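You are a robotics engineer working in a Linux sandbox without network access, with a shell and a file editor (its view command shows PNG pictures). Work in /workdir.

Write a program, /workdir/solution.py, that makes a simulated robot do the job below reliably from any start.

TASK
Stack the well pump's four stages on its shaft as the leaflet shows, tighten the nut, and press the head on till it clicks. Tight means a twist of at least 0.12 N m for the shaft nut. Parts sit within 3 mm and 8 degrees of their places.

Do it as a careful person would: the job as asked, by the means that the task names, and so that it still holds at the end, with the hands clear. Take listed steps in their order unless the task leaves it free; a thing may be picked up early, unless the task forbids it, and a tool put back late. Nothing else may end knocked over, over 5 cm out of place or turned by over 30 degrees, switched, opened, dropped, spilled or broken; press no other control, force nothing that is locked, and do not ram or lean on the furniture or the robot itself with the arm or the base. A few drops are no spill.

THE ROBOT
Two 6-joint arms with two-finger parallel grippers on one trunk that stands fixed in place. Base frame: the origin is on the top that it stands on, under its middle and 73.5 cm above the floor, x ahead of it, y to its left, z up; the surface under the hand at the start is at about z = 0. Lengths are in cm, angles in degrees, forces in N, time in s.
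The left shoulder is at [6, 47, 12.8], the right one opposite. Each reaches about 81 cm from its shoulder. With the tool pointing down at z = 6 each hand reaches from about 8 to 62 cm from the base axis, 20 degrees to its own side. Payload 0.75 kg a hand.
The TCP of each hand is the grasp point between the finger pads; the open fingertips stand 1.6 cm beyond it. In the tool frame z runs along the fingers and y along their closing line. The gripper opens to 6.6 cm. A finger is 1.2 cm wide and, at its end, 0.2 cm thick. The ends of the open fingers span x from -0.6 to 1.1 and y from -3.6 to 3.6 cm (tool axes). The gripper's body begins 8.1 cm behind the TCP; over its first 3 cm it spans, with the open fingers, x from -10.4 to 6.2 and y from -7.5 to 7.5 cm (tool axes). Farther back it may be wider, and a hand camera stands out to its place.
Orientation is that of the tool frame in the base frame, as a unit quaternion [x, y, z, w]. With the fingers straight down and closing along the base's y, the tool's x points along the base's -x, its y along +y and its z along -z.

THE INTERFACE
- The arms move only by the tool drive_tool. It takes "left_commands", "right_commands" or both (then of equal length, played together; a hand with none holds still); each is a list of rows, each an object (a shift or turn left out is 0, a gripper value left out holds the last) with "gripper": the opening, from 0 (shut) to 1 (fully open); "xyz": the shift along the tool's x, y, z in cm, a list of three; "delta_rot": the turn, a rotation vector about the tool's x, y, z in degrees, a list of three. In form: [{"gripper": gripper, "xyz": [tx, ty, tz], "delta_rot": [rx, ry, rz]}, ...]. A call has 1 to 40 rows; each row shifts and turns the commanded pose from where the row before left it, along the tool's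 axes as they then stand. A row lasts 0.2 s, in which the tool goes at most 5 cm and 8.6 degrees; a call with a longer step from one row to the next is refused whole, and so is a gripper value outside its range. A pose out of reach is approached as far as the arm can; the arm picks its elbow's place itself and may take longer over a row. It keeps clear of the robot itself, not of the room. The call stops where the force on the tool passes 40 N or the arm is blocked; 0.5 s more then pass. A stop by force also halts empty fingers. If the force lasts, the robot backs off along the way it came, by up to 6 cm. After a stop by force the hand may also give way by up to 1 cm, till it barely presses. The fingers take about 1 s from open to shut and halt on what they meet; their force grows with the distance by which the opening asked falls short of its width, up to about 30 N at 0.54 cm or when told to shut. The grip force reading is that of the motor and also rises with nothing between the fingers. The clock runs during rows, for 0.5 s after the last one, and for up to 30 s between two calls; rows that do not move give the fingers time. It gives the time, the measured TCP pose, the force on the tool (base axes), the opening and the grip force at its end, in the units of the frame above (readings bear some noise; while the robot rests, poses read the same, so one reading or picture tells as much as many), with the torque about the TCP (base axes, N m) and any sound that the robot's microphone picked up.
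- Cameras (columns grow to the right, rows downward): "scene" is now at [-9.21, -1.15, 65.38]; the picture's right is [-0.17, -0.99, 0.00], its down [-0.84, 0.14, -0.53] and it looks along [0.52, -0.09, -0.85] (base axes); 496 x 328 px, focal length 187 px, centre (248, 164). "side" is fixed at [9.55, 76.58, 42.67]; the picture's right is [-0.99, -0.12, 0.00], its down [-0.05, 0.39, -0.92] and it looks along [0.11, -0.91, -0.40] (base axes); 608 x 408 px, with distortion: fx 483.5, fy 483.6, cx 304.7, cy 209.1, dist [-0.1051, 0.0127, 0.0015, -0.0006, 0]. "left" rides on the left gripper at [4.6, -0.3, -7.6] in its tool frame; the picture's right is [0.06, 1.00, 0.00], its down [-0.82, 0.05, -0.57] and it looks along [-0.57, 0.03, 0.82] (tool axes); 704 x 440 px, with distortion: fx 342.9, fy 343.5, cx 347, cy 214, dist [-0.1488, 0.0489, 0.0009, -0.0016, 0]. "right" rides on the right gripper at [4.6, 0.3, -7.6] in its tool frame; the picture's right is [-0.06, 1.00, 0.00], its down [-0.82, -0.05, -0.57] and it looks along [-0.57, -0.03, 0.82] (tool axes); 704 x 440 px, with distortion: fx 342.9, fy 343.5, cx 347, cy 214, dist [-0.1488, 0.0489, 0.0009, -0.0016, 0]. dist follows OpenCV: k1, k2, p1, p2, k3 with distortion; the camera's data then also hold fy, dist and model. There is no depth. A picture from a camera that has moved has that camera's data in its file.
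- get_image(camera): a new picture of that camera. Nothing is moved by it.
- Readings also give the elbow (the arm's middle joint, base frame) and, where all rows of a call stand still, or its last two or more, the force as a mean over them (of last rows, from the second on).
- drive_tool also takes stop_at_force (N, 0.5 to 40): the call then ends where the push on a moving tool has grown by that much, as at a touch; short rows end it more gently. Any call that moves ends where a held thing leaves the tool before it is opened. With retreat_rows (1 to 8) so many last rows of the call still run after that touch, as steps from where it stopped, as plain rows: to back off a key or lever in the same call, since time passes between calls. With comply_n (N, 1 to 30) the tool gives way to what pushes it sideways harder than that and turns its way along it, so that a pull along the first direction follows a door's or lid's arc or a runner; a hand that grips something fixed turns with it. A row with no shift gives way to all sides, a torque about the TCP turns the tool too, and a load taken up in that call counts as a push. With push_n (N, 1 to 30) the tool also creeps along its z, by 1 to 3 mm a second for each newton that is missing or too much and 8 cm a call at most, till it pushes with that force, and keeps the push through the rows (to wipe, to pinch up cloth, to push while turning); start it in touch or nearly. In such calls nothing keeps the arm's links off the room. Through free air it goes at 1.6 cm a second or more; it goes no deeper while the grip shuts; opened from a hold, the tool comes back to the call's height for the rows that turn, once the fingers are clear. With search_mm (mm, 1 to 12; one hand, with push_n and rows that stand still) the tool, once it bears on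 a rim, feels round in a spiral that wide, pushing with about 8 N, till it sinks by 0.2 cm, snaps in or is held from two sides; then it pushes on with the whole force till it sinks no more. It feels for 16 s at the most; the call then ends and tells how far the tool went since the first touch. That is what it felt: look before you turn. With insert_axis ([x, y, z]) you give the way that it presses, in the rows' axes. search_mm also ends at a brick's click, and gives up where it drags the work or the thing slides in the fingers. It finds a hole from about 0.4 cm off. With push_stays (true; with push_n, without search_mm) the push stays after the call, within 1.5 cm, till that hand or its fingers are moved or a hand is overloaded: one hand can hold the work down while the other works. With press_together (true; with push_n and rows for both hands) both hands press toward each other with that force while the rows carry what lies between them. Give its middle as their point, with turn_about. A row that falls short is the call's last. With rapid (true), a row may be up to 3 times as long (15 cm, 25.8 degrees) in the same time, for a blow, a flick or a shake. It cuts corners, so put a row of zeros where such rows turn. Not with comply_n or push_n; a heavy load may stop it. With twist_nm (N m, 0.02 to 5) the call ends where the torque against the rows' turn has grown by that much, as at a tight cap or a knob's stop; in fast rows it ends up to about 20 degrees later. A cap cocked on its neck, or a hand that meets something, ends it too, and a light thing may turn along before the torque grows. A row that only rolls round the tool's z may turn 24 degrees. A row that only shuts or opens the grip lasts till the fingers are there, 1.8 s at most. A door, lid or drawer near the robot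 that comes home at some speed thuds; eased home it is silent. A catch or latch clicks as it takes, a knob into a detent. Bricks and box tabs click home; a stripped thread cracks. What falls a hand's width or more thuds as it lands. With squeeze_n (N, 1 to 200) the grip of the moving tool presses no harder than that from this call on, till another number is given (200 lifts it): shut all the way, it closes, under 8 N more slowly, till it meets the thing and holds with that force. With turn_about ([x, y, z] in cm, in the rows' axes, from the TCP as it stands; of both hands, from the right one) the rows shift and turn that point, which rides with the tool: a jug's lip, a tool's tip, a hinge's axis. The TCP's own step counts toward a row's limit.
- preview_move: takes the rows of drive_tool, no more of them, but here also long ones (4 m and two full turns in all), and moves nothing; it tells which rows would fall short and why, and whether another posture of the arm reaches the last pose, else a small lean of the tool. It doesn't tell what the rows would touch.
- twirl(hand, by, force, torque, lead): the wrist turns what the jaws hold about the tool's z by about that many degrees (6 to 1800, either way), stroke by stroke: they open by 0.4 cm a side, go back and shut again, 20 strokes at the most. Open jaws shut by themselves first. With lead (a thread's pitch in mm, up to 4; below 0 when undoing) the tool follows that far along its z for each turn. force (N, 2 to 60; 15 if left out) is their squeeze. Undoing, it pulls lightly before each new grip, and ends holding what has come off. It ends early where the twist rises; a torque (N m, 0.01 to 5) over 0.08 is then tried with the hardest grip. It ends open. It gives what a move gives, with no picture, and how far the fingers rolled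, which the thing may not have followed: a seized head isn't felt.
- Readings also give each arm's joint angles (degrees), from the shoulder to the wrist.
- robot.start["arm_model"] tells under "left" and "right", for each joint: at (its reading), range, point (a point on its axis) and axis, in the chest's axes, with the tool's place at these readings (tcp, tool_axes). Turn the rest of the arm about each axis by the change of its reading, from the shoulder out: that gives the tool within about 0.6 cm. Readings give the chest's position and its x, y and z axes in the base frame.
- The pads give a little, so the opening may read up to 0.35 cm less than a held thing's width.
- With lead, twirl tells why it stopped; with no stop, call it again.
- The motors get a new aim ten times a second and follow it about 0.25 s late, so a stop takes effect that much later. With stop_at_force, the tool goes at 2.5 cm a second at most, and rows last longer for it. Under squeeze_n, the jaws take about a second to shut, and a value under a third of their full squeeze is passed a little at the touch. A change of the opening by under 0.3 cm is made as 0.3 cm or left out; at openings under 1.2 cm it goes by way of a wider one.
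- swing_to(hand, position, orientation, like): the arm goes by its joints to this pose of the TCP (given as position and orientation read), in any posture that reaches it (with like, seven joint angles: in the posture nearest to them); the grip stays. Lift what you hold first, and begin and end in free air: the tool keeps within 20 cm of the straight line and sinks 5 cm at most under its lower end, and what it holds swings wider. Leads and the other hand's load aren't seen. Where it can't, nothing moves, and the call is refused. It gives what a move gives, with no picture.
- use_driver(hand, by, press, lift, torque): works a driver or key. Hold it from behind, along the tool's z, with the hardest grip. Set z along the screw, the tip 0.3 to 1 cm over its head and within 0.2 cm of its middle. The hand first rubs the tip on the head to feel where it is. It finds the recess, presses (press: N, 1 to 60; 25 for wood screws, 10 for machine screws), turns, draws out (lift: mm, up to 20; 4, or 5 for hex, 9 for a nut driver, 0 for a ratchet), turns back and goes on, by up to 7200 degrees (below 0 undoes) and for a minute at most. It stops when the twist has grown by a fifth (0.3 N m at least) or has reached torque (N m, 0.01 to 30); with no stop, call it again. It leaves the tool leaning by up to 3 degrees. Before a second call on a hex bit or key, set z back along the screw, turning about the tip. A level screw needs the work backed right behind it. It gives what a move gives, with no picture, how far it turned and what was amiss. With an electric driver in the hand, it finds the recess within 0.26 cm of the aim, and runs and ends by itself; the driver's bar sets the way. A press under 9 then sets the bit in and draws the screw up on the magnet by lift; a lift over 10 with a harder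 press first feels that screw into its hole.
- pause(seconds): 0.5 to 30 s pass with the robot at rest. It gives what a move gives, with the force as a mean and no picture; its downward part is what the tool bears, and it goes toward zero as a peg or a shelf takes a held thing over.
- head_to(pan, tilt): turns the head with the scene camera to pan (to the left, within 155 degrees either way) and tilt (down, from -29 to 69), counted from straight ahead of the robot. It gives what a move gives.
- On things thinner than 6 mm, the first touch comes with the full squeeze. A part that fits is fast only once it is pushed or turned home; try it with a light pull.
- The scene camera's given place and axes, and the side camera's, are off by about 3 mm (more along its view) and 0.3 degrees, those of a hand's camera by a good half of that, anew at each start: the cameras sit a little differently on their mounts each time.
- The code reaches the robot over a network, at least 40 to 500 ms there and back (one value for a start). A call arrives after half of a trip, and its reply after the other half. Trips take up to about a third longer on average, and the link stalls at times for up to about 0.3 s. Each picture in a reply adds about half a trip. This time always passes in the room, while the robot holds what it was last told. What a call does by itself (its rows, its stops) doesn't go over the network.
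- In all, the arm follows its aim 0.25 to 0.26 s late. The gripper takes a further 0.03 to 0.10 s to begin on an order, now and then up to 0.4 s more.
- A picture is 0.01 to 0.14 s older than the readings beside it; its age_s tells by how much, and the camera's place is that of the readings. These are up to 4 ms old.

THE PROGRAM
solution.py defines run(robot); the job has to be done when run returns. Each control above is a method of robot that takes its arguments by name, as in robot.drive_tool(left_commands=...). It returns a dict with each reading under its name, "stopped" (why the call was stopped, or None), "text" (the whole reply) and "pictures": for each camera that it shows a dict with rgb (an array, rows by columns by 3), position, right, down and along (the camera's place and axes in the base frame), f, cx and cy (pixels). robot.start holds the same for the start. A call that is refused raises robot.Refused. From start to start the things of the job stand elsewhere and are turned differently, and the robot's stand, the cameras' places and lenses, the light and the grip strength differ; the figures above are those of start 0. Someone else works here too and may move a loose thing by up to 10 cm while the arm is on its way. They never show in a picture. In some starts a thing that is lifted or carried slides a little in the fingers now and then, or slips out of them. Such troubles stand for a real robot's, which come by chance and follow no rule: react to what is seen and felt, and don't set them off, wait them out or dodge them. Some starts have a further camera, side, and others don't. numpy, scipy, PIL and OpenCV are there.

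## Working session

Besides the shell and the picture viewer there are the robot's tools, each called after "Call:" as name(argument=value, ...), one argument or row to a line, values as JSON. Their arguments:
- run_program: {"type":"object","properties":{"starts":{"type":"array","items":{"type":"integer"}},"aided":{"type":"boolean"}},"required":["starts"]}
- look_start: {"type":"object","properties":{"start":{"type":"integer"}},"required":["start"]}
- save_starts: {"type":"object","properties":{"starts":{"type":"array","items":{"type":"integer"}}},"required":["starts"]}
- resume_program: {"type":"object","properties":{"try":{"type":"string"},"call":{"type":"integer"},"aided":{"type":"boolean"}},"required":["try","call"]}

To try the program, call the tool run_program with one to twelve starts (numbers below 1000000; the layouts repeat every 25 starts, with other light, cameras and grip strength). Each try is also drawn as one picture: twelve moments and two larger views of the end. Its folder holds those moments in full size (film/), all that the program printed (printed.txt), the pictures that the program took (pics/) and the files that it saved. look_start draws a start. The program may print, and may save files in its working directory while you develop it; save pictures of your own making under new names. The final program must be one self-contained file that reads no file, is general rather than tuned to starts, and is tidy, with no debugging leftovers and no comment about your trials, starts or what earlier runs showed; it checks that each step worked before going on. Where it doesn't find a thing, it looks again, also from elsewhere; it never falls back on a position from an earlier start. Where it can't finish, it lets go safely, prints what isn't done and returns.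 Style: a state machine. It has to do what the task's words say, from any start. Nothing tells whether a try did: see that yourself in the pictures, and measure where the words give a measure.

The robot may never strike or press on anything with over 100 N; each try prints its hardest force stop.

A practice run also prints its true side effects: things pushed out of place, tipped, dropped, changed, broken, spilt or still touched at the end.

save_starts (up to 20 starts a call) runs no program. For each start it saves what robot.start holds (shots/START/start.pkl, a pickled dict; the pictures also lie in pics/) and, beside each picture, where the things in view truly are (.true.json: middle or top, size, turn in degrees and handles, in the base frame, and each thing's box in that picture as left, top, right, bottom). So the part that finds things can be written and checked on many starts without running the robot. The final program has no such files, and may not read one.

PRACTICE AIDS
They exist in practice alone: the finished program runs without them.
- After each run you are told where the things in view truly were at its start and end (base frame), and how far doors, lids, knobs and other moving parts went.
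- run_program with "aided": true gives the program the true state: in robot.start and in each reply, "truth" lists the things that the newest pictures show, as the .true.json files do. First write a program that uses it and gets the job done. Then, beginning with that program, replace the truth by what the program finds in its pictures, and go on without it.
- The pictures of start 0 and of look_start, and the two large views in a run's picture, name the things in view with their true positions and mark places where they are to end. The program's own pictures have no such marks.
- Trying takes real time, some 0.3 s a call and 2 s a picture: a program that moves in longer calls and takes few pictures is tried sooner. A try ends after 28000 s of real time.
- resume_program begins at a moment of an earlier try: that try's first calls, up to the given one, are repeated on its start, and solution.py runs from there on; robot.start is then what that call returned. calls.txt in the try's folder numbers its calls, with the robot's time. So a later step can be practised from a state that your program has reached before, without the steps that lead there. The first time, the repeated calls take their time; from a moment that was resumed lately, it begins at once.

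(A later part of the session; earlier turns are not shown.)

```bash
cd /workdir; ls; wc -l src/*; cat src/10_basics.py src/20_view.py src/30_arm.py
```

```text
an3.py
an3_1.pkl
an3_4.pkl
an3_6.pkl
an4.py
ba0.pkl
ba0.py
ba1.pkl
ba1.py
ba2.py
ba3.py
build.sh
chk.py
cov.py
cov2.py
dbg.py
det0.py
det1.py
det2.py
det3.py
dev
dry.py
ed.py
env.py
fake.py
fing.py
fing2.py
fr.py
fr2.py
g1.py
g2.py
g3.py
g4.py
kin.py
lf.py
m_scene.png
m_side.png
ortho.py
pics
res.sh
runs
shots
solution.py
src
start0
sv.py
t1.py
t_cal.py
t_plan.py
tools.py
tr.py
v.png
v2.png
vis0.py
  162 src/10_basics.py
  117 src/20_view.py
  305 src/30_arm.py
  122 src/40_pump.py
  171 src/50_parts.py
  194 src/60_room.py
  124 src/70_search.py
  478 src/80_job.py
 1673 total
"""Builds the four-stage well pump: stacks the parts, tightens the nut, presses the head on.

Lengths are in cm and angles in radians unless a name says otherwise.  The world frame is the
base frame as tied to the pump: each arm is calibrated against the pump with its own camera.
"""
from dataclasses import dataclass, field, replace
from functools import lru_cache

import cv2
import numpy as np
from scipy.spatial.transform import Rotation

DEG = np.pi / 180
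UP = np.array([0.0, 0.0, 1.0])


class Trouble(Exception):
    """A step did not work."""


class Stopped(Trouble):
    """The robot ended a move early."""


# ---------------------------------------------------------------- geometry

def vec(*values):
    return np.array(values, float)


def unit(v):
    return v / np.maximum(np.linalg.norm(v, axis=-1, keepdims=True), 1e-12)


def dist(a, b):
    return float(np.linalg.norm(np.subtract(a, b)))


def wrap(angle, period=2 * np.pi):
    return (angle + period / 2) % period - period / 2


def rot_x(a):
    return np.array([[1, 0, 0], [0, np.cos(a), -np.sin(a)], [0, np.sin(a), np.cos(a)]])


def rot_y(a):
    return np.array([[np.cos(a), 0, np.sin(a)], [0, 1, 0], [-np.sin(a), 0, np.cos(a)]])


def rot_z(a):
    return np.array([[np.cos(a), -np.sin(a), 0], [np.sin(a), np.cos(a), 0], [0, 0, 1]])


def rot(v):
    return cv2.Rodrigues(np.asarray(v, float))[0]


def rot_vector(R):
    return Rotation.from_matrix(R).as_rotvec()


def turn_onto(a, b):
    """The least rotation that takes direction a to direction b."""
    axis = np.cross(a, b)
    return rot(unit(axis) * np.arctan2(np.linalg.norm(axis), a @ b))


def heading_of(v):
    return float(np.arctan2(v[1], v[0]))


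def hand_axes(heading, tilt):
    """Tool axes with the fingers pointing down and leaning by `tilt` toward `heading`."""
    return rot_z(heading) @ rot_y(np.pi - tilt)


@dataclass
class Pose:
    p: np.ndarray
    R: np.ndarray = field(default_factory=lambda: np.eye(3))

    def __mul__(self, other):
        return Pose(self.p + self.R @ other.p, self.R @ other.R)

    def __call__(self, points):
        return np.asarray(points, float) @ self.R.T + self.p

    @property
    def inverse(self):
        return Pose(-self.R.T @ self.p, self.R.T)

    @property
    def axis(self):
        return self.R[:, 2]

    def shifted(self, by):
        return Pose(self.p + by, self.R)

    def nudged(self, x):
        """Shifted by x[:3] and turned by x[3:6], both in the axes of the outer frame."""
        return Pose(self.p + x[:3], rot(x[3:6]) @ self.R)

    def offset_from(self, other):
        return np.r_[self.p - other.p, rot_vector(self.R @ other.R.T)]


def jacobian(function, x, step=1e-5):
    y = function(x)
    return y, np.stack([(function(x + step * e) - y) / step for e in np.eye(len(x))], -1)


def level_shifts(reach, step):
    """Horizontal shifts on a grid within a circle."""
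    steps = step * np.arange(-int(reach / step), int(reach / step) + 1)
    shifts = np.stack(np.meshgrid(steps, steps, [0]), -1).reshape(-1, 3)
    return shifts[np.linalg.norm(shifts, axis=1) <= reach]


# Outlines are arrays [n, 2, 3]: a point on an edge and a second one just along that edge.

def arc(radius, z, count=36, middle=0.0, span=2 * np.pi, centre=(0, 0)):
    a = middle + span * ((np.arange(count) + 0.5) / count - 0.5)
    a = np.stack([a, a + 0.01], 1)
    return np.stack([centre[0] + radius * np.cos(a), centre[1] + radius * np.sin(a), z + 0 * a], -1)


def line(a, b, count=12):
    t = (np.arange(count) + 0.5) / count
    return np.asarray(a, float) + np.stack([t, t + 1e-3], 1)[..., None] * np.subtract(b, a)


def hexagon(flats, z, count=6):
    """A hexagon with a corner on the x axis; the ends of its sides are left out."""
    c = [rot_z(k * 60 * DEG) @ vec(flats / np.sqrt(3), 0, z) for k in range(7)]
    return np.concatenate([line(0.9 * a + 0.1 * b, 0.1 * a + 0.9 * b, count) for a, b in zip(c, c[1:])])


def flanks(radius, low, high, eye, count=8):
    """The two straight sides of a cylinder round the z axis, as seen from `eye`."""
    spread = np.arccos(min(radius / max(np.hypot(*eye[:2]), 1e-6), 1))
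    feet = [rot_z(heading_of(eye) + s * spread) @ vec(radius, 0, 0) for s in (-1, 1)]
    return np.concatenate([line(f + low * UP, f + high * UP, count) for f in feet])


def cylinder(radius, low, high, centre=(0, 0)):
    """Points round the two ends of an upright cylinder."""
    return np.concatenate([arc(radius, z, 16, centre=centre)[:, 0] for z in (low, high)])


def behind_cylinder(points, eye, radius, low, high):
    """Which points a cylinder round the z axis hides from `eye`."""
    ray = eye - points
    a = np.maximum((ray[:, :2] ** 2).sum(1), 1e-9)
    b = (ray[:, :2] * points[:, :2]).sum(1) / a
    root = b * b - ((points[:, :2] ** 2).sum(1) - radius ** 2) / a
    half = np.sqrt(np.maximum(root, 0))
    caps = (vec(low, high)[:, None] - points[:, 2]) / np.where(np.abs(ray[:, 2]) < 1e-6, 1e-6, ray[:, 2])
    enter = np.maximum(np.maximum(-b - half, caps.min(0)), 0.01)
    return (root > 0) & (enter < np.minimum(np.minimum(-b + half, caps.max(0)), 1))


# ---------------------------------------------------------------- pictures

@dataclass
class Fit:
    x: np.ndarray
    information: np.ndarray
    support: float          # share of the visible outline that lies on an edge
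    seen: int               # number of outline points in view


class View:
    """A picture with its lens and its camera's pose; measures outlines against its edges."""

    def __init__(self, picture, pose=None):
        self.rgb = np.asarray(picture["rgb"])
        self.focal = vec(picture["f"], picture.get("fy", picture["f"]))
        self.centre = vec(picture["cx"], picture["cy"])
        self.lens = np.asarray(picture.get("dist", np.zeros(5)), float)
        axes = np.array([picture["right"], picture["down"], picture["along"]], float).T
        self.pose = pose or Pose(np.array(picture["position"], float), axes)
        self.open = np.zeros(self.rgb.shape[:2], np.float32)
        self.open[3:-3, 3:-3] = 1
        self.light = self.rgb * np.float32(0.65 / np.percentile(self.rgb.max(2), 90))
        self.slopes = {}

    def pixels(self, points):
        """Pixels of points given in the camera's frame."""
        depth = np.maximum(points[..., 2], 1e-3)
        x, y = np.clip(points[..., 0] / depth, -2, 2), np.clip(points[..., 1] / depth, -2, 2)
        k, rr = self.lens, x * x + y * y
        gain = 1 + rr * (k[0] + rr * (k[1] + rr * k[4]))
        return np.stack([x * gain + 2 * k[2] * x * y + k[3] * (rr + 2 * x * x),
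                         y * gain + k[2] * (rr + 2 * y * y) + 2 * k[3] * x * y], -1) * self.focal + self.centre

    def project(self, points):
        return self.pixels(self.pose.inverse(points))

    def ground(self, pixels, z):
        """The world points at height z that these pixels show."""
        matrix = np.array([[self.focal[0], 0, self.centre[0]], [0, self.focal[1], self.centre[1]], [0, 0, 1]])
        flat = cv2.undistortPoints(np.reshape(pixels, (-1, 1, 2)).astype(float), matrix, self.lens)[:, 0]
        rays = np.c_[flat, np.ones(len(flat))] @ self.pose.R.T
        return self.pose.p + rays * ((z - self.pose.p[2]) / np.minimum(rays[:, 2:], -1e-3))

    @staticmethod
    def sample(image, pixels):
        shape = pixels.shape[:-1]
        where = pixels.reshape(shape[0], -1, 2).astype(np.float32)
        return cv2.remap(image, where, None, cv2.INTER_LINEAR).reshape(shape + image.shape[2:])

    def shows(self, pixels):
        return self.sample(self.open, pixels) > 0.99

    def mask(self, points):
        """Leaves out what lies within the hull of some world points."""
        local = self.pose.inverse(points)
        if np.any(local[:, 2] > 1):
            cv2.fillConvexPoly(self.open, cv2.convexHull(self.pixels(local[local[:, 2] > 1]).round().astype(np.int32)), 0)

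    def slope(self, pixels, blur):
        """Colour gradients along x and y, and the gain that evens out dark and bright places."""
        if blur not in self.slopes:
            soft = cv2.GaussianBlur(self.light, (0, 0), blur)
            self.slopes[blur] = [cv2.Scharr(soft, -1, 1, 0), cv2.Scharr(soft, -1, 0, 1),
                                 np.float32(np.hypot(blur, 1) / 80) / np.sqrt(soft.mean(2) + 0.01)]
        return [self.sample(g, pixels) for g in self.slopes[blur]]

    @staticmethod
    def normals(pixels):
        return unit(pixels[..., 1, :] - pixels[..., 0, :])[..., ::-1] * vec(1, -1)

    def match(self, outlines, blur=1.5, scale=0.02):
        """How well each of many outlines [m, n, 2, 3] (camera frame) lies along edges, 0 to 1."""
        scores = []
        for first in range(0, len(outlines), 2000):
            pixels = self.pixels(outlines[first:first + 2000].astype(np.float32))
            n, at = self.normals(pixels).astype(np.float32), pixels[..., 0, :]
            gx, gy, gain = self.slope(at, blur)
            across = gain * np.linalg.norm(gx * n[..., :1] + gy * n[..., 1:], axis=-1)
            along = gain * np.linalg.norm(gx * n[..., 1:] - gy * n[..., :1], axis=-1)
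            visible = self.shows(at)
            value = np.maximum(across - along, 0) / (across + scale) * visible
            scores.append(value.sum(1) / np.maximum(visible.sum(1), 0.6 * visible.shape[1]))
        return np.concatenate(scores)

    def nearest_edges(self, at, n, reach):
        """Distance along n to the best edge within reach, and that edge's strength."""
        t = np.arange(-reach - 1, reach + 1.01, 0.5)
        gx, gy, gain = self.slope(at[:, None] + t[:, None] * n[:, None], 0.7)
        s = np.linalg.norm(gx * n[:, None, :1] + gy * n[:, None, 1:], axis=-1)
        peaks = np.zeros_like(s)
        peaks[:, 2:-2] = (gain * s)[:, 2:-2] * (s[:, 2:-2] >= s[:, 1:-3]) * (s[:, 2:-2] > s[:, 3:-1])
        best = np.clip(np.argmax(peaks * np.exp(-(t / reach) ** 2), 1), 2, len(t) - 3)
        rows = np.arange(len(at))
        a, b, c = s[rows, best - 2], s[rows, best], s[rows, best + 2]
        return t[best] + np.clip(0.5 * (a - c) / np.minimum(a - 2 * b + c, -1e-6), -0.5, 0.5), peaks[rows, best]

    def fit(self, outline, x, spread, reaches=(4, 3, 2, 2, 1.5), faint=0.01):
        """Moves outline(x) (camera frame) onto the edges; x is expected within `spread` of zero."""
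        x, prior = np.array(x, float), np.diag(np.asarray(spread, float) ** -2)
        for reach in reaches:
            pixels = self.pixels(outline(x))
            at, n = pixels[:, 0], self.normals(pixels)
            visible = self.shows(at)
            gap, strength = self.nearest_edges(at, n, reach)
            _, J = jacobian(lambda z: (self.pixels(outline(z)[:, 0]) * n).sum(1), x)
            trust = visible * (strength > faint) * strength / (strength + faint) / 0.5 ** 2
            step = np.zeros(len(x))
            for width in (reach / 2, reach / 4, reach / 4):
                weight = trust / (1 + ((gap - J @ step) / width) ** 2) ** 1.5
                information = J.T @ (J * weight[:, None])
                step = np.linalg.solve(information + prior, J.T @ (weight * gap) - prior @ x)
            x += step
        hits = (trust > 0) & (np.abs(gap - J @ step) < 0.7)
        return Fit(x, information, hits.sum() / max(visible.sum(), 1), int(visible.sum()))


# ---------------------------------------------------------------- arms

UPPER_ARM, FOREARM, HAND = 30.585, 30.0, 19.97
UPPER_ARM_LEAN = 11.227 * DEG
STRETCH = 59.7                  # farthest that the wrist is taken from the shoulder
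JAW = 6.6                       # widest opening
PAD = vec(0.31, 0, 1.6)         # the point between the fingertips, in the tool frame
TOOL_IN_WRIST = np.array([[0.0, 0, 1], [0, 1, 0], [-1, 0, 0]])
STIFFNESS = vec(43, 265, 227, 10.4, 37, 10.4)       # of the joints, N m per radian
LIMITS = DEG * np.array([[-170, -95, 12, -160, 10, -165], [170, 66, 162, 160, 121, 165]])
# A finger in the tool frame, y counted from its inner face: the two corners of its end,
# a point up its far edge and two points on its outer contour.
FINGER = np.array([[0.757, 0, 1.6], [-0.138, 0, 1.6], [-1.789, 0.458, -2.899],
                   [0.853, 0.276, 1.495], [1.561, 1.753, -2.0]])
CAMERA_IN_TOOL = {"left": Pose(vec(4.65, -0.30, -7.62), rot(DEG * vec(-28.1, -26.42, 83.6))),
                  "right": Pose(vec(4.61, 0.31, -7.58), rot(DEG * vec(-26.9, -28.5, 90.2)))}
# Expected size of an arm's errors: joint zeros, shift of the arm, shift and turn of its camera.
ERROR_SPREAD = np.r_[DEG * vec(2, 0.5, 0.5, 3, 3, 3), [1.2] * 3, [0.16] * 3, [0.16 * DEG] * 3]


def finger_points(opening, side):
    return (FINGER + vec(0, opening / 2, 0)) * vec(1, side, 1)


class Arm:
    """Kinematics, calibration and motion of one arm.

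    Joint vectors are the motors' angles, signed alike for both arms; poses are true poses.
    """

    def __init__(self, robot, side):
        self.robot, self.side = robot, side
        model = robot.start["arm_model"][side]
        self.sign = np.sign(model["axis"][0][2])
        self.shoulder = np.add(model["point"][1], robot.start["chest position"]).round(1)
        self.errors = np.zeros(len(ERROR_SPREAD))
        self.sightings = []
        self.finger_fit = None
        self.heard = ""                     # sounds since they were last cleared
        self.read(robot.start)
        self.aim = self.joints.copy()       # where the motors are told to be
        self.target = self.joints.copy()    # where the last move was meant to end
        self.bias = np.zeros(6)             # learnt correction of the aim's lead

    # -- kinematics

    def chain(self, q):
        """Elbow, wrist and tool pose of an arm without errors."""
        base = rot_z(q[0])
        elbow = self.shoulder + base @ rot_y(q[1] + UPPER_ARM_LEAN) @ (UPPER_ARM * UP)
        fore = base @ rot_y(q[1] + q[2] - np.pi / 2)
        wrist = elbow + FOREARM * fore[:, 0]
        R = fore @ rot_x(q[3]) @ rot_y(q[4]) @ rot_x(q[5]) @ TOOL_IN_WRIST
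        return elbow, wrist, Pose(wrist + HAND * R[:, 2], R)

    def tool_at(self, q, errors=None):
        errors = self.errors if errors is None else errors
        return self.chain(q + errors[:6])[2].shifted(errors[6:9])

    def camera_mount(self, errors=None):
        return CAMERA_IN_TOOL[self.side].nudged((self.errors if errors is None else errors)[9:])

    def camera_at(self, q, errors=None):
        return self.tool_at(q, errors) * self.camera_mount(errors)

    def solve(self, pose, spare=0.0):
        """Joints that bring the tool to a pose, or None."""
        wrist = pose.p - self.errors[6:9] - HAND * pose.axis - self.shoulder
        reach = np.linalg.norm(wrist)
        if not 14 < reach < STRETCH - spare or np.hypot(*wrist[:2]) < 10:
            return None
        lean = np.arctan2(np.hypot(*wrist[:2]), wrist[2])
        inner = np.arccos((reach ** 2 + UPPER_ARM ** 2 - FOREARM ** 2) / (2 * reach * UPPER_ARM))
        bend = np.arccos((reach ** 2 - UPPER_ARM ** 2 - FOREARM ** 2) / (2 * UPPER_ARM * FOREARM))
        q = [heading_of(wrist), lean - inner - UPPER_ARM_LEAN, bend + UPPER_ARM_LEAN]
        M = (rot_z(q[0]) @ rot_y(q[1] + q[2] - np.pi / 2)).T @ pose.R @ TOOL_IN_WRIST.T
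        q += [np.arctan2(M[1, 0], -M[2, 0]), np.arccos(np.clip(M[0, 0], -1, 1)), np.arctan2(M[0, 1], M[0, 2])]
        q = np.array(q) - self.errors[:6]
        return q if np.all((LIMITS[0] < q) & (q < LIMITS[1])) else None

    def raised(self, q, height):
        """The same posture with the tool up at a height: lifted straight, or else from the shoulder."""
        tool = self.tool_at(q)
        rise = max(height - tool.p[2], 0)
        lifted = self.solve(tool.shifted(rise * UP))
        return lifted if lifted is not None else q - vec(0, rise / dist(tool.p[:2], self.shoulder[:2]), 0, 0, 0, 0)

    def bearing(self, point):
        return heading_of(np.subtract(point[:2], self.shoulder[:2]))

    @property
    def tool(self):
        return self.tool_at(self.joints)

    # -- readings

    def read(self, reply):
        """Takes in a reply; the finer pose reading sharpens the rounded joint angles."""
        self.reply = reply
        q = DEG * np.array(reply[self.side + "_joint angles"])[[0, 1, 3, 4, 5, 6]]
        q[[0, 3, 5]] *= self.sign
        told = Pose(np.array(reply[self.side + "_position"], float),
                    Rotation.from_quat(reply[self.side + "_orientation"]).as_matrix())
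        scale = np.r_[[0.008] * 3, [0.0007] * 3]
        miss, J = jacobian(lambda z: self.chain(z)[2].offset_from(told) / scale, q)
        self.joints = q - np.linalg.solve(J.T @ J + np.eye(6) / 0.0006 ** 2, J.T @ miss)
        self.opening = reply[self.side + "_gripper_width"]
        self.heard += str(reply.get("heard") or "")
        return reply

    def look(self):
        """A picture from the hand's camera with the fingers masked out."""
        reply = self.robot.get_image(camera=self.side)
        if self.side + "_position" in reply:
            self.read(reply)
        view = View(reply["pictures"][self.side], self.camera_at(self.joints))
        view.joints, view.opening = self.joints.copy(), self.opening
        if self.finger_fit:
            self.mask_fingers(view)
        return view

    def mask_fingers(self, view):
        height, width = view.open.shape
        for side in (-1, 1):
            near, far, up, tip, back = finger_points(view.opening, side)
            contour = np.r_[np.linspace(back, tip, 6), [near], np.linspace(far, far + 1.4 * (up - far), 8)]
            pixels = view.pixels(self.camera_mount().inverse(contour))
            rim = width * (0.5 + side)
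            shape = np.r_[[[rim, pixels[0, 1]]], pixels, [[pixels[-1, 0], height], [rim, height]]].round()
            cv2.fillPoly(view.open, [shape.astype(np.int32)], 0)
            cv2.polylines(view.open, [shape.astype(np.int32)], True, 0, 7)
        if view.opening < 4.5:
            view.open[int(0.8 * height):] = 0

    # -- calibration

    def find_fingers(self, view):
        """Measures where the camera sits on the hand from the edges of the fingers."""
        edges = []
        for side in (-1, 1):
            near, far, up, tip, back = finger_points(view.opening, side)
            for a, b, count in ((near, far, 12), (far, up, 20), (tip, back, 16)):
                edges.append(line(a + 0.15 * unit(b - a), b - 0.1 * unit(b - a), count))
        edges, mount = np.concatenate(edges), CAMERA_IN_TOOL[self.side]
        steps = np.linspace(-0.5, 0.5, 11)
        shifts = np.stack(np.meshgrid(steps, steps, steps), -1).reshape(-1, 3)
        best = shifts[np.argmax(view.match(mount.inverse(edges - shifts[:, None, None]), 2.5, 0.1))]
        fit = view.fit(lambda x: mount.nudged(x).inverse(edges), np.r_[best, 0, 0, 0], ERROR_SPREAD[9:],
                       (6, 4, 3, 2, 2), faint=0.03)
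        if fit.support > 0.7:
            self.finger_fit = fit
            self.errors[9:] = fit.x
            view.pose = self.camera_at(view.joints)
            self.mask_fingers(view)

    def learn(self, view, camera, information):
        """Adds a measured camera pose and fits the arm's errors to all measured so far."""
        own_error = np.diag(np.r_[[0.025] * 3, [0.04 * DEG] * 3] ** 2)
        weight = np.linalg.inv(np.linalg.inv(information + 1e-4 * np.eye(6)) + own_error)
        self.sightings = self.sightings[:10] + self.sightings[10:][-9:] + [(view.joints, camera, weight)]
        for _ in range(3):
            H, b = np.diag(ERROR_SPREAD ** -2), -self.errors / ERROR_SPREAD ** 2
            H[9:, 9:] += self.finger_fit.information
            b[9:] += self.finger_fit.information @ (self.finger_fit.x - self.errors[9:])
            terms = [(*jacobian(lambda e: self.camera_at(q, e).offset_from(seen), self.errors), w)
                     for q, seen, w in self.sightings]
            step = np.zeros(len(b))
            for limit in (1e9, 100, 30):
                trust = [1 / (1 + (m + J @ step) @ w @ (m + J @ step) / limit) for m, J, w in terms]
                step = np.linalg.solve(H + sum(t * J.T @ w @ J for t, (m, J, w) in zip(trust, terms)),
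                                       b - sum(t * J.T @ w @ m for t, (m, J, w) in zip(trust, terms)))
            self.errors = self.errors + step
            if np.abs(step / ERROR_SPREAD).max() < 0.2:
                break

    # -- motion

    def lead(self, q, way):
        """By how much the aim has to lead the joints: against gravity and, going `way`, friction."""
        reach = dist(self.chain(q)[2].p[:2], self.shoulder[:2])
        sag = vec(0, -0.0195 * reach, -0.45, 0, 0, 0)
        friction = vec(0.12, 0.011 * reach, 0.25, 0.1, 0.08, 0.08)
        return DEG * (sag + way * friction) + self.bias

    def drive(self, aims, jaws=None, **options):
        """Plays joint aims, one a row.  `jaws` is one opening in cm, or one for each row."""
        jaws = jaws if np.ndim(jaws) else [jaws] * len(aims)
        for first in range(0, len(aims), 40):
            rows, last = [], self.chain(self.aim)[2]
            for aim, opening in zip(aims[first:first + 40], jaws[first:first + 40]):
                pose = self.chain(aim)[2]
                step = last.inverse * pose
                rows.append({"xyz": step.p.round(5).tolist(),
                             "delta_rot": (rot_vector(step.R) / DEG).round(5).tolist()})
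                if opening is not None:
                    rows[-1]["gripper"] = float(np.clip(opening / JAW, 0, 1))
                last = pose
            self.read(self.robot.drive_tool(**{self.side + "_commands": rows}, **options))
            self.aim = aim.copy()
            if self.reply["stopped"]:
                why = self.reply["stopped"]
                self.rest()
                raise Stopped(f"the {self.side} arm was stopped: {why}")
        return self.reply

    def rest(self):
        """Sets the aim to where the arm is, so that both sides agree on it again."""
        aim = self.joints + self.lead(self.joints, 0)
        pose = self.chain(aim)[2]
        try:
            self.read(self.robot.swing_to(hand=self.side, position=pose.p.tolist(),
                                          orientation=Rotation.from_matrix(pose.R).as_quat().tolist()))
            self.aim = aim
        except self.robot.Refused:
            self.aim = self.joints.copy()

    def rows_along(self, aims, pace):
        """Row-sized steps through joint aims, easing in and out; pace 1 is the fastest."""
        fine = np.concatenate([np.linspace(a, b, 9)[1:] for a, b in zip([self.aim] + aims, aims)])
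        fine = np.r_[[self.aim], fine]
        poses = [self.chain(q)[2] for q in fine]
        moves = np.array([b.offset_from(a) for a, b in zip(poses, poses[1:])])
        cost = np.max([np.linalg.norm(moves[:, :3], axis=1) / 4.2, np.linalg.norm(moves[:, 3:], axis=1) / (7.6 * DEG),
                       np.abs(np.diff(fine, axis=0)).max(1) / (11 * DEG)], 0) / pace
        along = np.r_[0, np.cumsum(cost + 1e-9)]
        speeds = np.ones(int(along[-1]) + 1)
        if along[-1] > 1:
            speeds = np.r_[0.4, speeds, 0.5, 0.15]
        marks = np.cumsum(speeds) / speeds.sum() * along[-1]
        return list(np.stack([np.interp(marks, along, column) for column in fine.T], 1))

    def follow(self, path, pace=1.0, jaws=None, still=1, **options):
        """Moves through joint waypoints."""
        aims, way, last = [], np.zeros(6), self.joints
        for q in path:
            moving = np.abs(q - last) > 0.04 * DEG
            way, last = np.where(moving, np.sign(q - last), way), np.where(moving, q, last)
            aims.append(q + self.lead(q, way))
        self.target = path[-1]
        rows = self.rows_along(aims, pace)
        return self.drive(rows + [rows[-1]] * still, jaws, **options)

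    def straight(self, start, goal, spacing=0.7):
        """Joint waypoints along a straight move."""
        move = goal.offset_from(start)
        count = int(np.linalg.norm(move[:3]) / spacing + np.linalg.norm(move[3:]) / (6 * DEG)) + 1
        return self.through([start.nudged(move * (k + 1) / count) for k in range(count)])

    def through(self, poses):
        path = [self.solve(pose, spare=-0.6) for pose in poses]
        if any(q is None for q in path):
            raise Trouble(f"a pose is out of the {self.side} arm's reach")
        return path

    def glide(self, *poses, pace=0.3, **options):
        """Moves in straight lines through poses."""
        path = [q for a, b in zip((self.tool,) + poses, poses) for q in self.straight(a, b)]
        return self.follow(path, pace, **options)

    def trim(self):
        """Learns from the last move, made in free air, what lead the joints need."""
        miss = self.target - self.joints
        if np.abs(miss).max() > 4 * DEG:
            self.bias[:] = 0
            self.rest()
            raise Trouble(f"the {self.side} arm did not get where it was sent")
        self.bias = np.clip(self.bias + 0.5 * miss, -2 * DEG, 2 * DEG)

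    def settle(self, goal, point, across, height=0.15, tries=8):
        """Corrects the arm till a point of the tool is within `across` and `height` of its goal."""
        def miss(q):
            tool = self.tool_at(q)
            return np.r_[(tool(point) - goal(point)) / vec(across, across, height),
                         rot_vector(tool.R @ goal.R.T) / (1.2 * DEG)]
        for _ in range(tries):
            error, J = jacobian(miss, self.joints)
            if max(np.hypot(*error[:2]), abs(error[2]), np.linalg.norm(error[3:])) < 1:
                return True
            step = -np.linalg.solve(J.T @ J + np.diag((DEG * vec(1, 1, 1, 4, 4, 4)) ** -2), J.T @ error)
            self.follow([self.joints + step], 0.5)
            self.trim()
        return False

    def push(self, q, point, force):
        """From the posture q, leans on what a point of the tool touches with a force (N, world axes)."""
        _, J = jacobian(lambda z: self.tool_at(z)(point), q)
        give = J.T @ force / 100 / STIFFNESS
        rows = self.rows_along([q + self.lead(q, np.sign(give)) + give], 0.15)
        return self.drive(rows + [rows[-1]] * 3)

    def roll(self, angle, pace, jaws, twist=None):
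        """Sets the jaws, then rolls the hand about its own axis; False if a twist (N m) ends that early."""
        rolls = np.linspace(0, angle, int(abs(angle) / (pace * 23 * DEG)) + 2)
        try:
            self.drive([self.aim + vec(0, 0, 0, 0, 0, a) for a in rolls], jaws, **({"twist_nm": twist} if twist else {}))
        except Stopped as stop:
            if "torque" not in str(stop):
                raise
            return False
        return True

    def set_jaws(self, opening, still=0, **options):
        return self.drive([self.aim] * (1 + still), opening, **options)
```

```bash
cd /workdir; cat src/40_pump.py src/50_parts.py
```

```text
# ---------------------------------------------------------------- the pump

TRAY, TRAY_TOP = vec(16.35, 43.85), 1.2         # half sizes
PLATE, PLATE_FOOT, PLATE_TOP = vec(5.5, 7.0), 1.37, 2.3
BOLT, BOLT_TOP = vec(4.3, 5.8), 2.74
BARREL, BASE_SHOULDER = 3.0, 5.2                # radius of the stack and where it begins
HEX_TOP, SHAFT_TOP = 16.4, 18.2
CORNERS = np.array([[1, 1], [-1, 1], [-1, -1], [1, -1]])
LEAFLET_HALF_WIDTH, LEAFLET_LENGTH, LEAFLET_LEAN = 21.3, 30.2, 30 * DEG


def plate_outline(eye, count):
    """Contour of the pump's plate: of each side the lower edge if the eye faces it, else the upper."""
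    sides = []
    for a, b in zip(CORNERS, np.roll(CORNERS, -1, 0)):
        out = (a + b) / 2
        z = PLATE_FOOT if out @ eye[:2] > np.abs(out) @ PLATE else PLATE_TOP
        a, b = np.r_[a * PLATE, z], np.r_[b * PLATE, z]
        sides.append(line(0.96 * a + 0.04 * b, 0.04 * a + 0.96 * b, count))
    return np.concatenate(sides)


class Pump:
    """The pump's base: the landmark that ties both arms to one frame."""

    def __init__(self, pose, leaflet):
        self.pose = pose
        self.leaflet = leaflet              # the middle of the foot of the leaflet that stands behind it
        self.shoulder = BASE_SHOULDER       # height of the barrel's rim so far

    def at(self, z):
        return self.pose.p + z * UP

    def on_tray(self, point):
        """How far a point lies within the edges of the pump's tray; negative if off it."""
        return np.min(TRAY - np.abs(self.pose.inverse(point)[..., :2]), -1)

    def outline(self, camera):
        eye = self.pose.inverse(camera.p)
        away = heading_of(-eye)
        edges = np.concatenate([plate_outline(eye, 20)]
                               + [arc(0.36, BOLT_TOP, 8, away, 4.4, BOLT * c) for c in CORNERS])
        edges = edges[~behind_cylinder(edges[:, 0], eye, BARREL + 0.3, 0, self.shoulder + 1.8)]
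        edges = np.r_[edges, arc(BARREL, self.shoulder, 32, away, 3.8)]
        edges = edges[~behind_cylinder(edges[:, 0], eye, 0.9, 0, SHAFT_TOP + 0.3)]
        return self.pose(edges)

    def find_tip(self, view, hidden):
        """Where the shaft's axis is seen, at the foot of the pump; `hidden` tells what a part covers."""
        eye = self.pose.inverse(view.pose.p)
        edges = self.pose(np.r_[arc(0.32, SHAFT_TOP, 14, heading_of(-eye), 2.4),
                                flanks(0.385, SHAFT_TOP - 1.2, SHAFT_TOP - 0.15, eye, 12)])
        edges = edges[~hidden(edges[:, 0])]
        if len(edges) < 12:
            return self.pose.p
        fit = view.fit(lambda x: view.pose.inverse(edges + x), np.zeros(3), (0.08, 0.08, 0.04), (4, 3, 2, 2))
        return self.pose.p + fit.x * vec(1, 1, 0) if fit.support > 0.6 else self.pose.p

    def sight(self, arm, view, doubt):
        """Measures the camera's pose against the pump, looking `doubt` radians round the expected one."""
        camera, x = view.pose, np.zeros(6)
        edges = self.outline(camera)
        if view.shows(view.project(edges[:, 0])).sum() < 50:
            return False
        if doubt > 0.5 * DEG:
            steps, rolls = np.arange(-doubt, doubt, 0.5 * DEG), np.linspace(-doubt, doubt, 5) * 0.7
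            turns = np.stack(np.meshgrid(steps, steps, rolls), -1).reshape(-1, 3)
            local = camera.inverse(edges[::2])
            scores = view.match(np.einsum("pkj,nji->npki", local, Rotation.from_rotvec(turns).as_matrix()), 2.5, 0.04)
            x[3:] = camera.R @ turns[np.argmax(scores)]
        spread = np.r_[[doubt * 12] * 3, [doubt] * 3]
        fit = view.fit(lambda z: camera.nudged(z).inverse(edges), x, spread,
                       (7, 5, 4, 3, 2, 2, 1.5) if doubt > 0.5 * DEG else (3, 2, 2, 1.5))
        if fit.support < 0.6 or fit.seen < 50:
            return False
        view.pose = camera.nudged(fit.x)
        anchored = np.linalg.solve(fit.information + 1e-4 * np.eye(6), fit.x / spread ** 2)
        arm.learn(view, camera.nudged(fit.x + anchored), fit.information)
        return True


def find_on_table(view, outline, guess, reach):
    """The pose of an outline that stands within `reach` of a guess, or None."""
    shifts = level_shifts(reach, 0.25)
    guess = guess.shifted(shifts[np.argmax(view.match(view.pose.inverse(guess(outline) + shifts[:, None, None]), 1, 0.1))])

    def placed(x):
        return guess.nudged(vec(x[0], x[1], 0, 0, 0, x[2]))
    fit = view.fit(lambda x: view.pose.inverse(placed(x)(outline)), np.zeros(3), (1, 1, 0.1), (2, 1.5, 1.5))
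    return placed(fit.x) if fit.support > 0.6 else None


def find_pump(view):
    """The pump's dark plate on the wooden tray and the leaflet behind it in a scene picture, or None."""
    cell = 0.25
    xs, ys = np.arange(8, 64, cell), np.arange(-75, 75, cell)
    grid = np.stack([*np.meshgrid(xs, ys), np.full((len(ys), len(xs)), TRAY_TOP)], -1)
    top = view.sample(view.rgb, view.project(grid)).astype(np.float32)
    red, blue = top[..., 0], top[..., 2]
    wood = cv2.morphologyEx(((red > 1.35 * blue) & (red > 60)).astype(np.uint8), cv2.MORPH_OPEN, np.ones((13, 13)))
    count, labels, stats, _ = cv2.connectedComponentsWithStats(wood)
    if count < 2:
        return None
    wood = labels == 1 + np.argmax(stats[1:, cv2.CC_STAT_AREA])
    box = cv2.boxPoints(cv2.minAreaRect(grid[wood][:, :2].astype(np.float32))).astype(float)
    tray = Pose(np.r_[box.mean(0), 0], rot_z(wrap(heading_of(box[1] - box[0]), np.pi / 2)))
    half = np.abs(tray.inverse(np.c_[box, np.zeros(4)])[0, :2])
    on_tray = np.all(np.abs(tray.inverse(grid)[..., :2]) < half - 1, -1)
    dark = (on_tray & (red < 1.15 * blue) & (red < 0.5 * np.median(red[wood]))).astype(np.float32)
    share = cv2.blur(dark, tuple((2 * PLATE / cell).astype(int)))
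    if share.max() < 0.4 or half.prod() < 0.4 * TRAY.prod():
        return None
    guess = Pose(grid.reshape(-1, 3)[np.argmax(share)] * vec(1, 1, 0), tray.R)
    pump = find_on_table(view, plate_outline(guess.inverse(view.pose.p), 16), guess, 3.5)
    if pump is None:
        return None
    side, top = vec(0, LEAFLET_HALF_WIDTH, 0), rot_y(LEAFLET_LEAN) @ (LEAFLET_LENGTH * UP)
    sheet = np.r_[line(-side, side, 40), line(side, side + top, 24), line(-side, top - side, 24)]
    leaflet = find_on_table(view, sheet, pump * Pose(vec(TRAY[0] + 4, 0, 0)), 10)
    return leaflet and Pump(pump, leaflet)


# ---------------------------------------------------------------- the parts

@dataclass(frozen=True)
class Kind:
    """A kind of part.  Its frame has the origin at the middle of its foot and z along its bore."""
    name: str
    radius: float
    height: float
    wall: float                 # height of its outer wall
    grip: float                 # height of the fingertips on it
    width: float                # between the fingers
    rings: tuple                # round edges seen from above: (radius, height)
    colour: tuple
    hexagon: float = 0.0        # width across the flats of the hexagon on its top
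    keyed: bool = False         # its hexagon has to line up with the shaft's

    @property
    def large(self):
        return self.radius > 2

    @property
    def rolls(self):
        return self.height > self.radius and not self.large

    @property
    def gripped_by_flats(self):
        return self.width < 2 * self.radius

    def outline(self, eye):
        """Its edges as seen from `eye`, both in its own frame."""
        if not self.large and eye[2] < self.height / 2:
            return self.outline(self.upended(eye)) * vec(1, -1, -1) + self.height * UP
        edges = [arc(radius, z, int(14 + 12 * radius)) for radius, z in self.rings]
        if self.hexagon:
            edges.append(hexagon(self.hexagon, self.height, int(4 + self.hexagon)))
        edges = np.concatenate(edges)
        crown = max([self.hexagon / 2] + [radius for radius, z in self.rings if z == self.height])
        edges = edges[~behind_cylinder(edges[:, 0], eye, crown, 0, self.height - 0.02)
                      | (np.hypot(*edges[:, 0, :2].T) < crown)]
        off_axis = np.hypot(*eye[:2])
        if self is NUT and off_axis > abs(eye[2]):
            corners = [rot_z(k * 60 * DEG) @ vec(self.radius, 0, 0) for k in range(7)]
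            for a, b in zip(corners, corners[1:]):
                if unit(a + b) @ eye > self.radius:
                    edges = np.concatenate([edges, line(a, b, 4)] + [line(c, c + self.wall * UP, 5) for c in (a, b)])
        elif off_axis > self.radius + 0.3 * abs(eye[2]) and self.wall > 0.5 and self is not NUT:
            span = 2 * np.arccos(self.radius / off_axis)
            edges = np.r_[edges, arc(self.radius, 0, int(8 + 6 * self.radius), heading_of(eye), span)]
            if self is not IMPELLER:
                edges = np.r_[edges, flanks(self.radius, 0.1, self.wall - 0.1, eye, 6)]
        return edges

    @property
    def upended(self):
        return Pose(self.height * UP, rot_x(np.pi))

    def cloud(self, margin=0.0):
        return cylinder(self.radius + margin, 0, self.height)


# Colours as ranges of saturation, redness and brightness, all in logarithms of the channels.
CREAM = (-0.1, -0.2, -0.55), (0.55, 0.1, 1.0)
GREY = (-0.3, -0.1, -2.5), (0.65, 0.1, 0.3)
BRONZE = (0.7, -0.04, -2.5), (2.0, 0.2, 0.3)
BRASS = (0.85, -0.6, -2.5), (2.5, -0.07, 0.3)

IMPELLER = Kind("impeller", 2.5, 1.2, 0.9, 0.15, 5.0, ((2.5, 0.9), (1.5, 0.9), (1.0, 1.2)), CREAM, 1.03, keyed=True)
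SPACER = Kind("spacer", 0.8, 1.2, 1.2, 0.5, 1.6, ((0.79, 1.2), (0.63, 1.2)), GREY)
DIFFUSER = Kind("diffuser", 3.0, 2.8, 2.4, 1.1, 6.0, ((3.0, 2.4), (2.7, 2.8), (0.86, 2.8)), GREY)
BUSH = Kind("bush", 0.9, 1.6, 1.6, 0.6, 1.8, ((0.89, 1.6), (0.63, 1.6)), BRONZE)
SPIDER = Kind("spider", 3.0, 2.6, 2.05, 0.9, 6.0,
              ((2.97, 2.05), (2.68, 2.6), (2.3, 2.6), (1.44, 2.03), (1.2, 2.03), (0.94, 2.03)), GREY)
WASHER = Kind("washer", 0.9, 0.2, 0.2, -0.25, 1.8, ((0.89, 0.2), (0.44, 0.2)), GREY)
NUT = Kind("nut", 0.87, 1.6, 1.6, 0.7, 1.5, ((0.45, 1.6),), BRASS, 1.44)
HEAD = Kind("head", 3.0, 4.1, 2.17, 3.0, 3.6, ((3.0, 2.17), (2.75, 2.53), (1.3, 4.1)), BRASS, 3.62, keyed=True)
KINDS = IMPELLER, SPACER, DIFFUSER, BUSH, SPIDER, WASHER, NUT, HEAD

# The leaflet's order, with the height at which each part's foot comes to sit.
STACK = [(kind, seat + 2.4 * stage) for stage in range(4)
         for kind, seat in ((IMPELLER, 5.7), (SPACER, 6.9), (DIFFUSER, 5.2))]
STACK += [(BUSH, 15.25), (SPIDER, 14.75), (WASHER, 16.8), (NUT, 17.0), (HEAD, 16.75)]
# Where those come to rest first that have to be turned or pressed from there.
LANDING = {NUT: 17.7, HEAD: 17.25}


@dataclass(eq=False)
class Part:
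    kind: Kind
    pose: Pose
    score: float = 0.0          # how well the last picture bore it out, 0 to 1

    @property
    def middle(self):
        return self.pose(self.kind.height / 2 * UP)

    @property
    def lean(self):
        return np.arccos(min(abs(self.pose.axis[2]), 1))

    @property
    def lying(self):
        return self.lean > 60 * DEG

    def edges(self, view):
        return self.pose(self.kind.outline(self.pose.inverse(view.pose.p)))

    def hides(self, points, view):
        kind, local = self.kind, self.pose.inverse
        return behind_cylinder(local(points), local(view.pose.p), kind.radius + 0.1, -0.1, kind.height)

    def overlaps(self, other):
        return dist(self.middle[:2], other.middle[:2]) < 0.8 * (self.kind.radius + other.kind.radius)

    def off_colour(self, view):
        """By how much its colour in a picture is wrong for its kind."""
        spots = np.concatenate([arc(share * self.kind.radius, 0, 24)[:, 0] for share in (0.3, 0.5, 0.7, 0.9)])
        red, green, blue = np.log(view.sample(view.light, view.project(self.middle + spots)) + 0.04).T
        vivid = np.argsort(red - blue)[-24:]
        colour = vec((red - blue)[vivid].mean(), (red - 1.5 * green + 0.5 * blue)[vivid].mean(), np.percentile(green, 75))
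        return min(np.abs(colour - np.clip(colour, *self.kind.colour)) @ vec(0.6, 2.0, 0.5), 0.4)

    def slide(self, view, reach):
        """Shifts it to where its outline matches the picture best."""
        shifts = level_shifts(reach, reach / 5)
        blur = round(np.clip(0.13 * reach * view.focal[0] / dist(view.pose.p, self.middle), 1, 3))
        scores = view.match(view.pose.inverse(self.edges(view)) + (shifts @ view.pose.R)[:, None, None], blur)
        self.pose, self.score = self.pose.shifted(shifts[np.argmax(scores)]), scores.max()

    def best_of(self, view, poses, blur):
        """Takes on the pose whose outline matches the picture best."""
        edges = self.kind.outline(self.pose.inverse(view.pose.p))
        scores = view.match(np.array([(view.pose.inverse * pose)(edges) for pose in poses]), blur)
        self.pose = poses[np.argmax(scores)]

    def refine(self, view, expected, frame, spread):
        """Fits the pose; it is expected within `spread` of `expected`, along and about a frame's axes."""
        edges, local = self.kind.outline(self.pose.inverse(view.pose.p)), frame.inverse * expected

        def placed(x):
            return frame * Pose(x[:3], rot(x[3:])) * local
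        start = frame.inverse * self.pose * local.inverse
        fit = view.fit(lambda x: (view.pose.inverse * placed(x))(edges), np.r_[start.p, rot_vector(start.R)], spread)
        self.pose = placed(fit.x)
        sharp = view.match(view.pose.inverse(self.pose(edges))[None], 1.0)[0]
        self.score = (fit.support * min(fit.seen / len(edges) / 0.6, 1) + sharp) / 2

    def find_spin(self, view):
        if self.kind.hexagon:
            self.best_of(view, [self.pose * Pose(np.zeros(3), rot_z(a * DEG)) for a in range(-30, 30, 4)], 1.0)

    def locate(self, view):
        """Measures a resting part whose place is nearly known."""
        if not self.lying:
            self.find_spin(view)
        lean = (4 if self.kind.large else 0.5) * DEG
        self.refine(view, self.pose, Pose(self.middle), (0.5, 0.5, 0.1, lean, lean, 10 * DEG))
        self.score -= self.off_colour(view) + 0.06 * self.lying

    def locate_held(self, view, tool):
        """Measures a part between the fingers, where it may have slid and swung."""
        expected, across = self.pose, tool.R[:, 1]
        frame = Pose(tool(PAD), np.c_[unit(np.cross(across, expected.axis)), across,
                                      unit(expected.axis - across * (across @ expected.axis))])
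        moves = [Pose(vec(x, 0, z), rot_y(a * DEG)) for x in np.linspace(-0.6, 0.6, 13)
                 for z in np.linspace(-0.6, 0.4, 6) for a in range(-18, 19, 6)]
        self.best_of(view, [frame * move * frame.inverse * expected for move in moves], 2.0)
        self.find_spin(view)
        spin = (10 if self.kind.hexagon else 0.1) * DEG
        self.refine(view, expected, frame, (0.2, 0.05, 0.12, 1.5 * DEG, 4 * DEG, spin))
```

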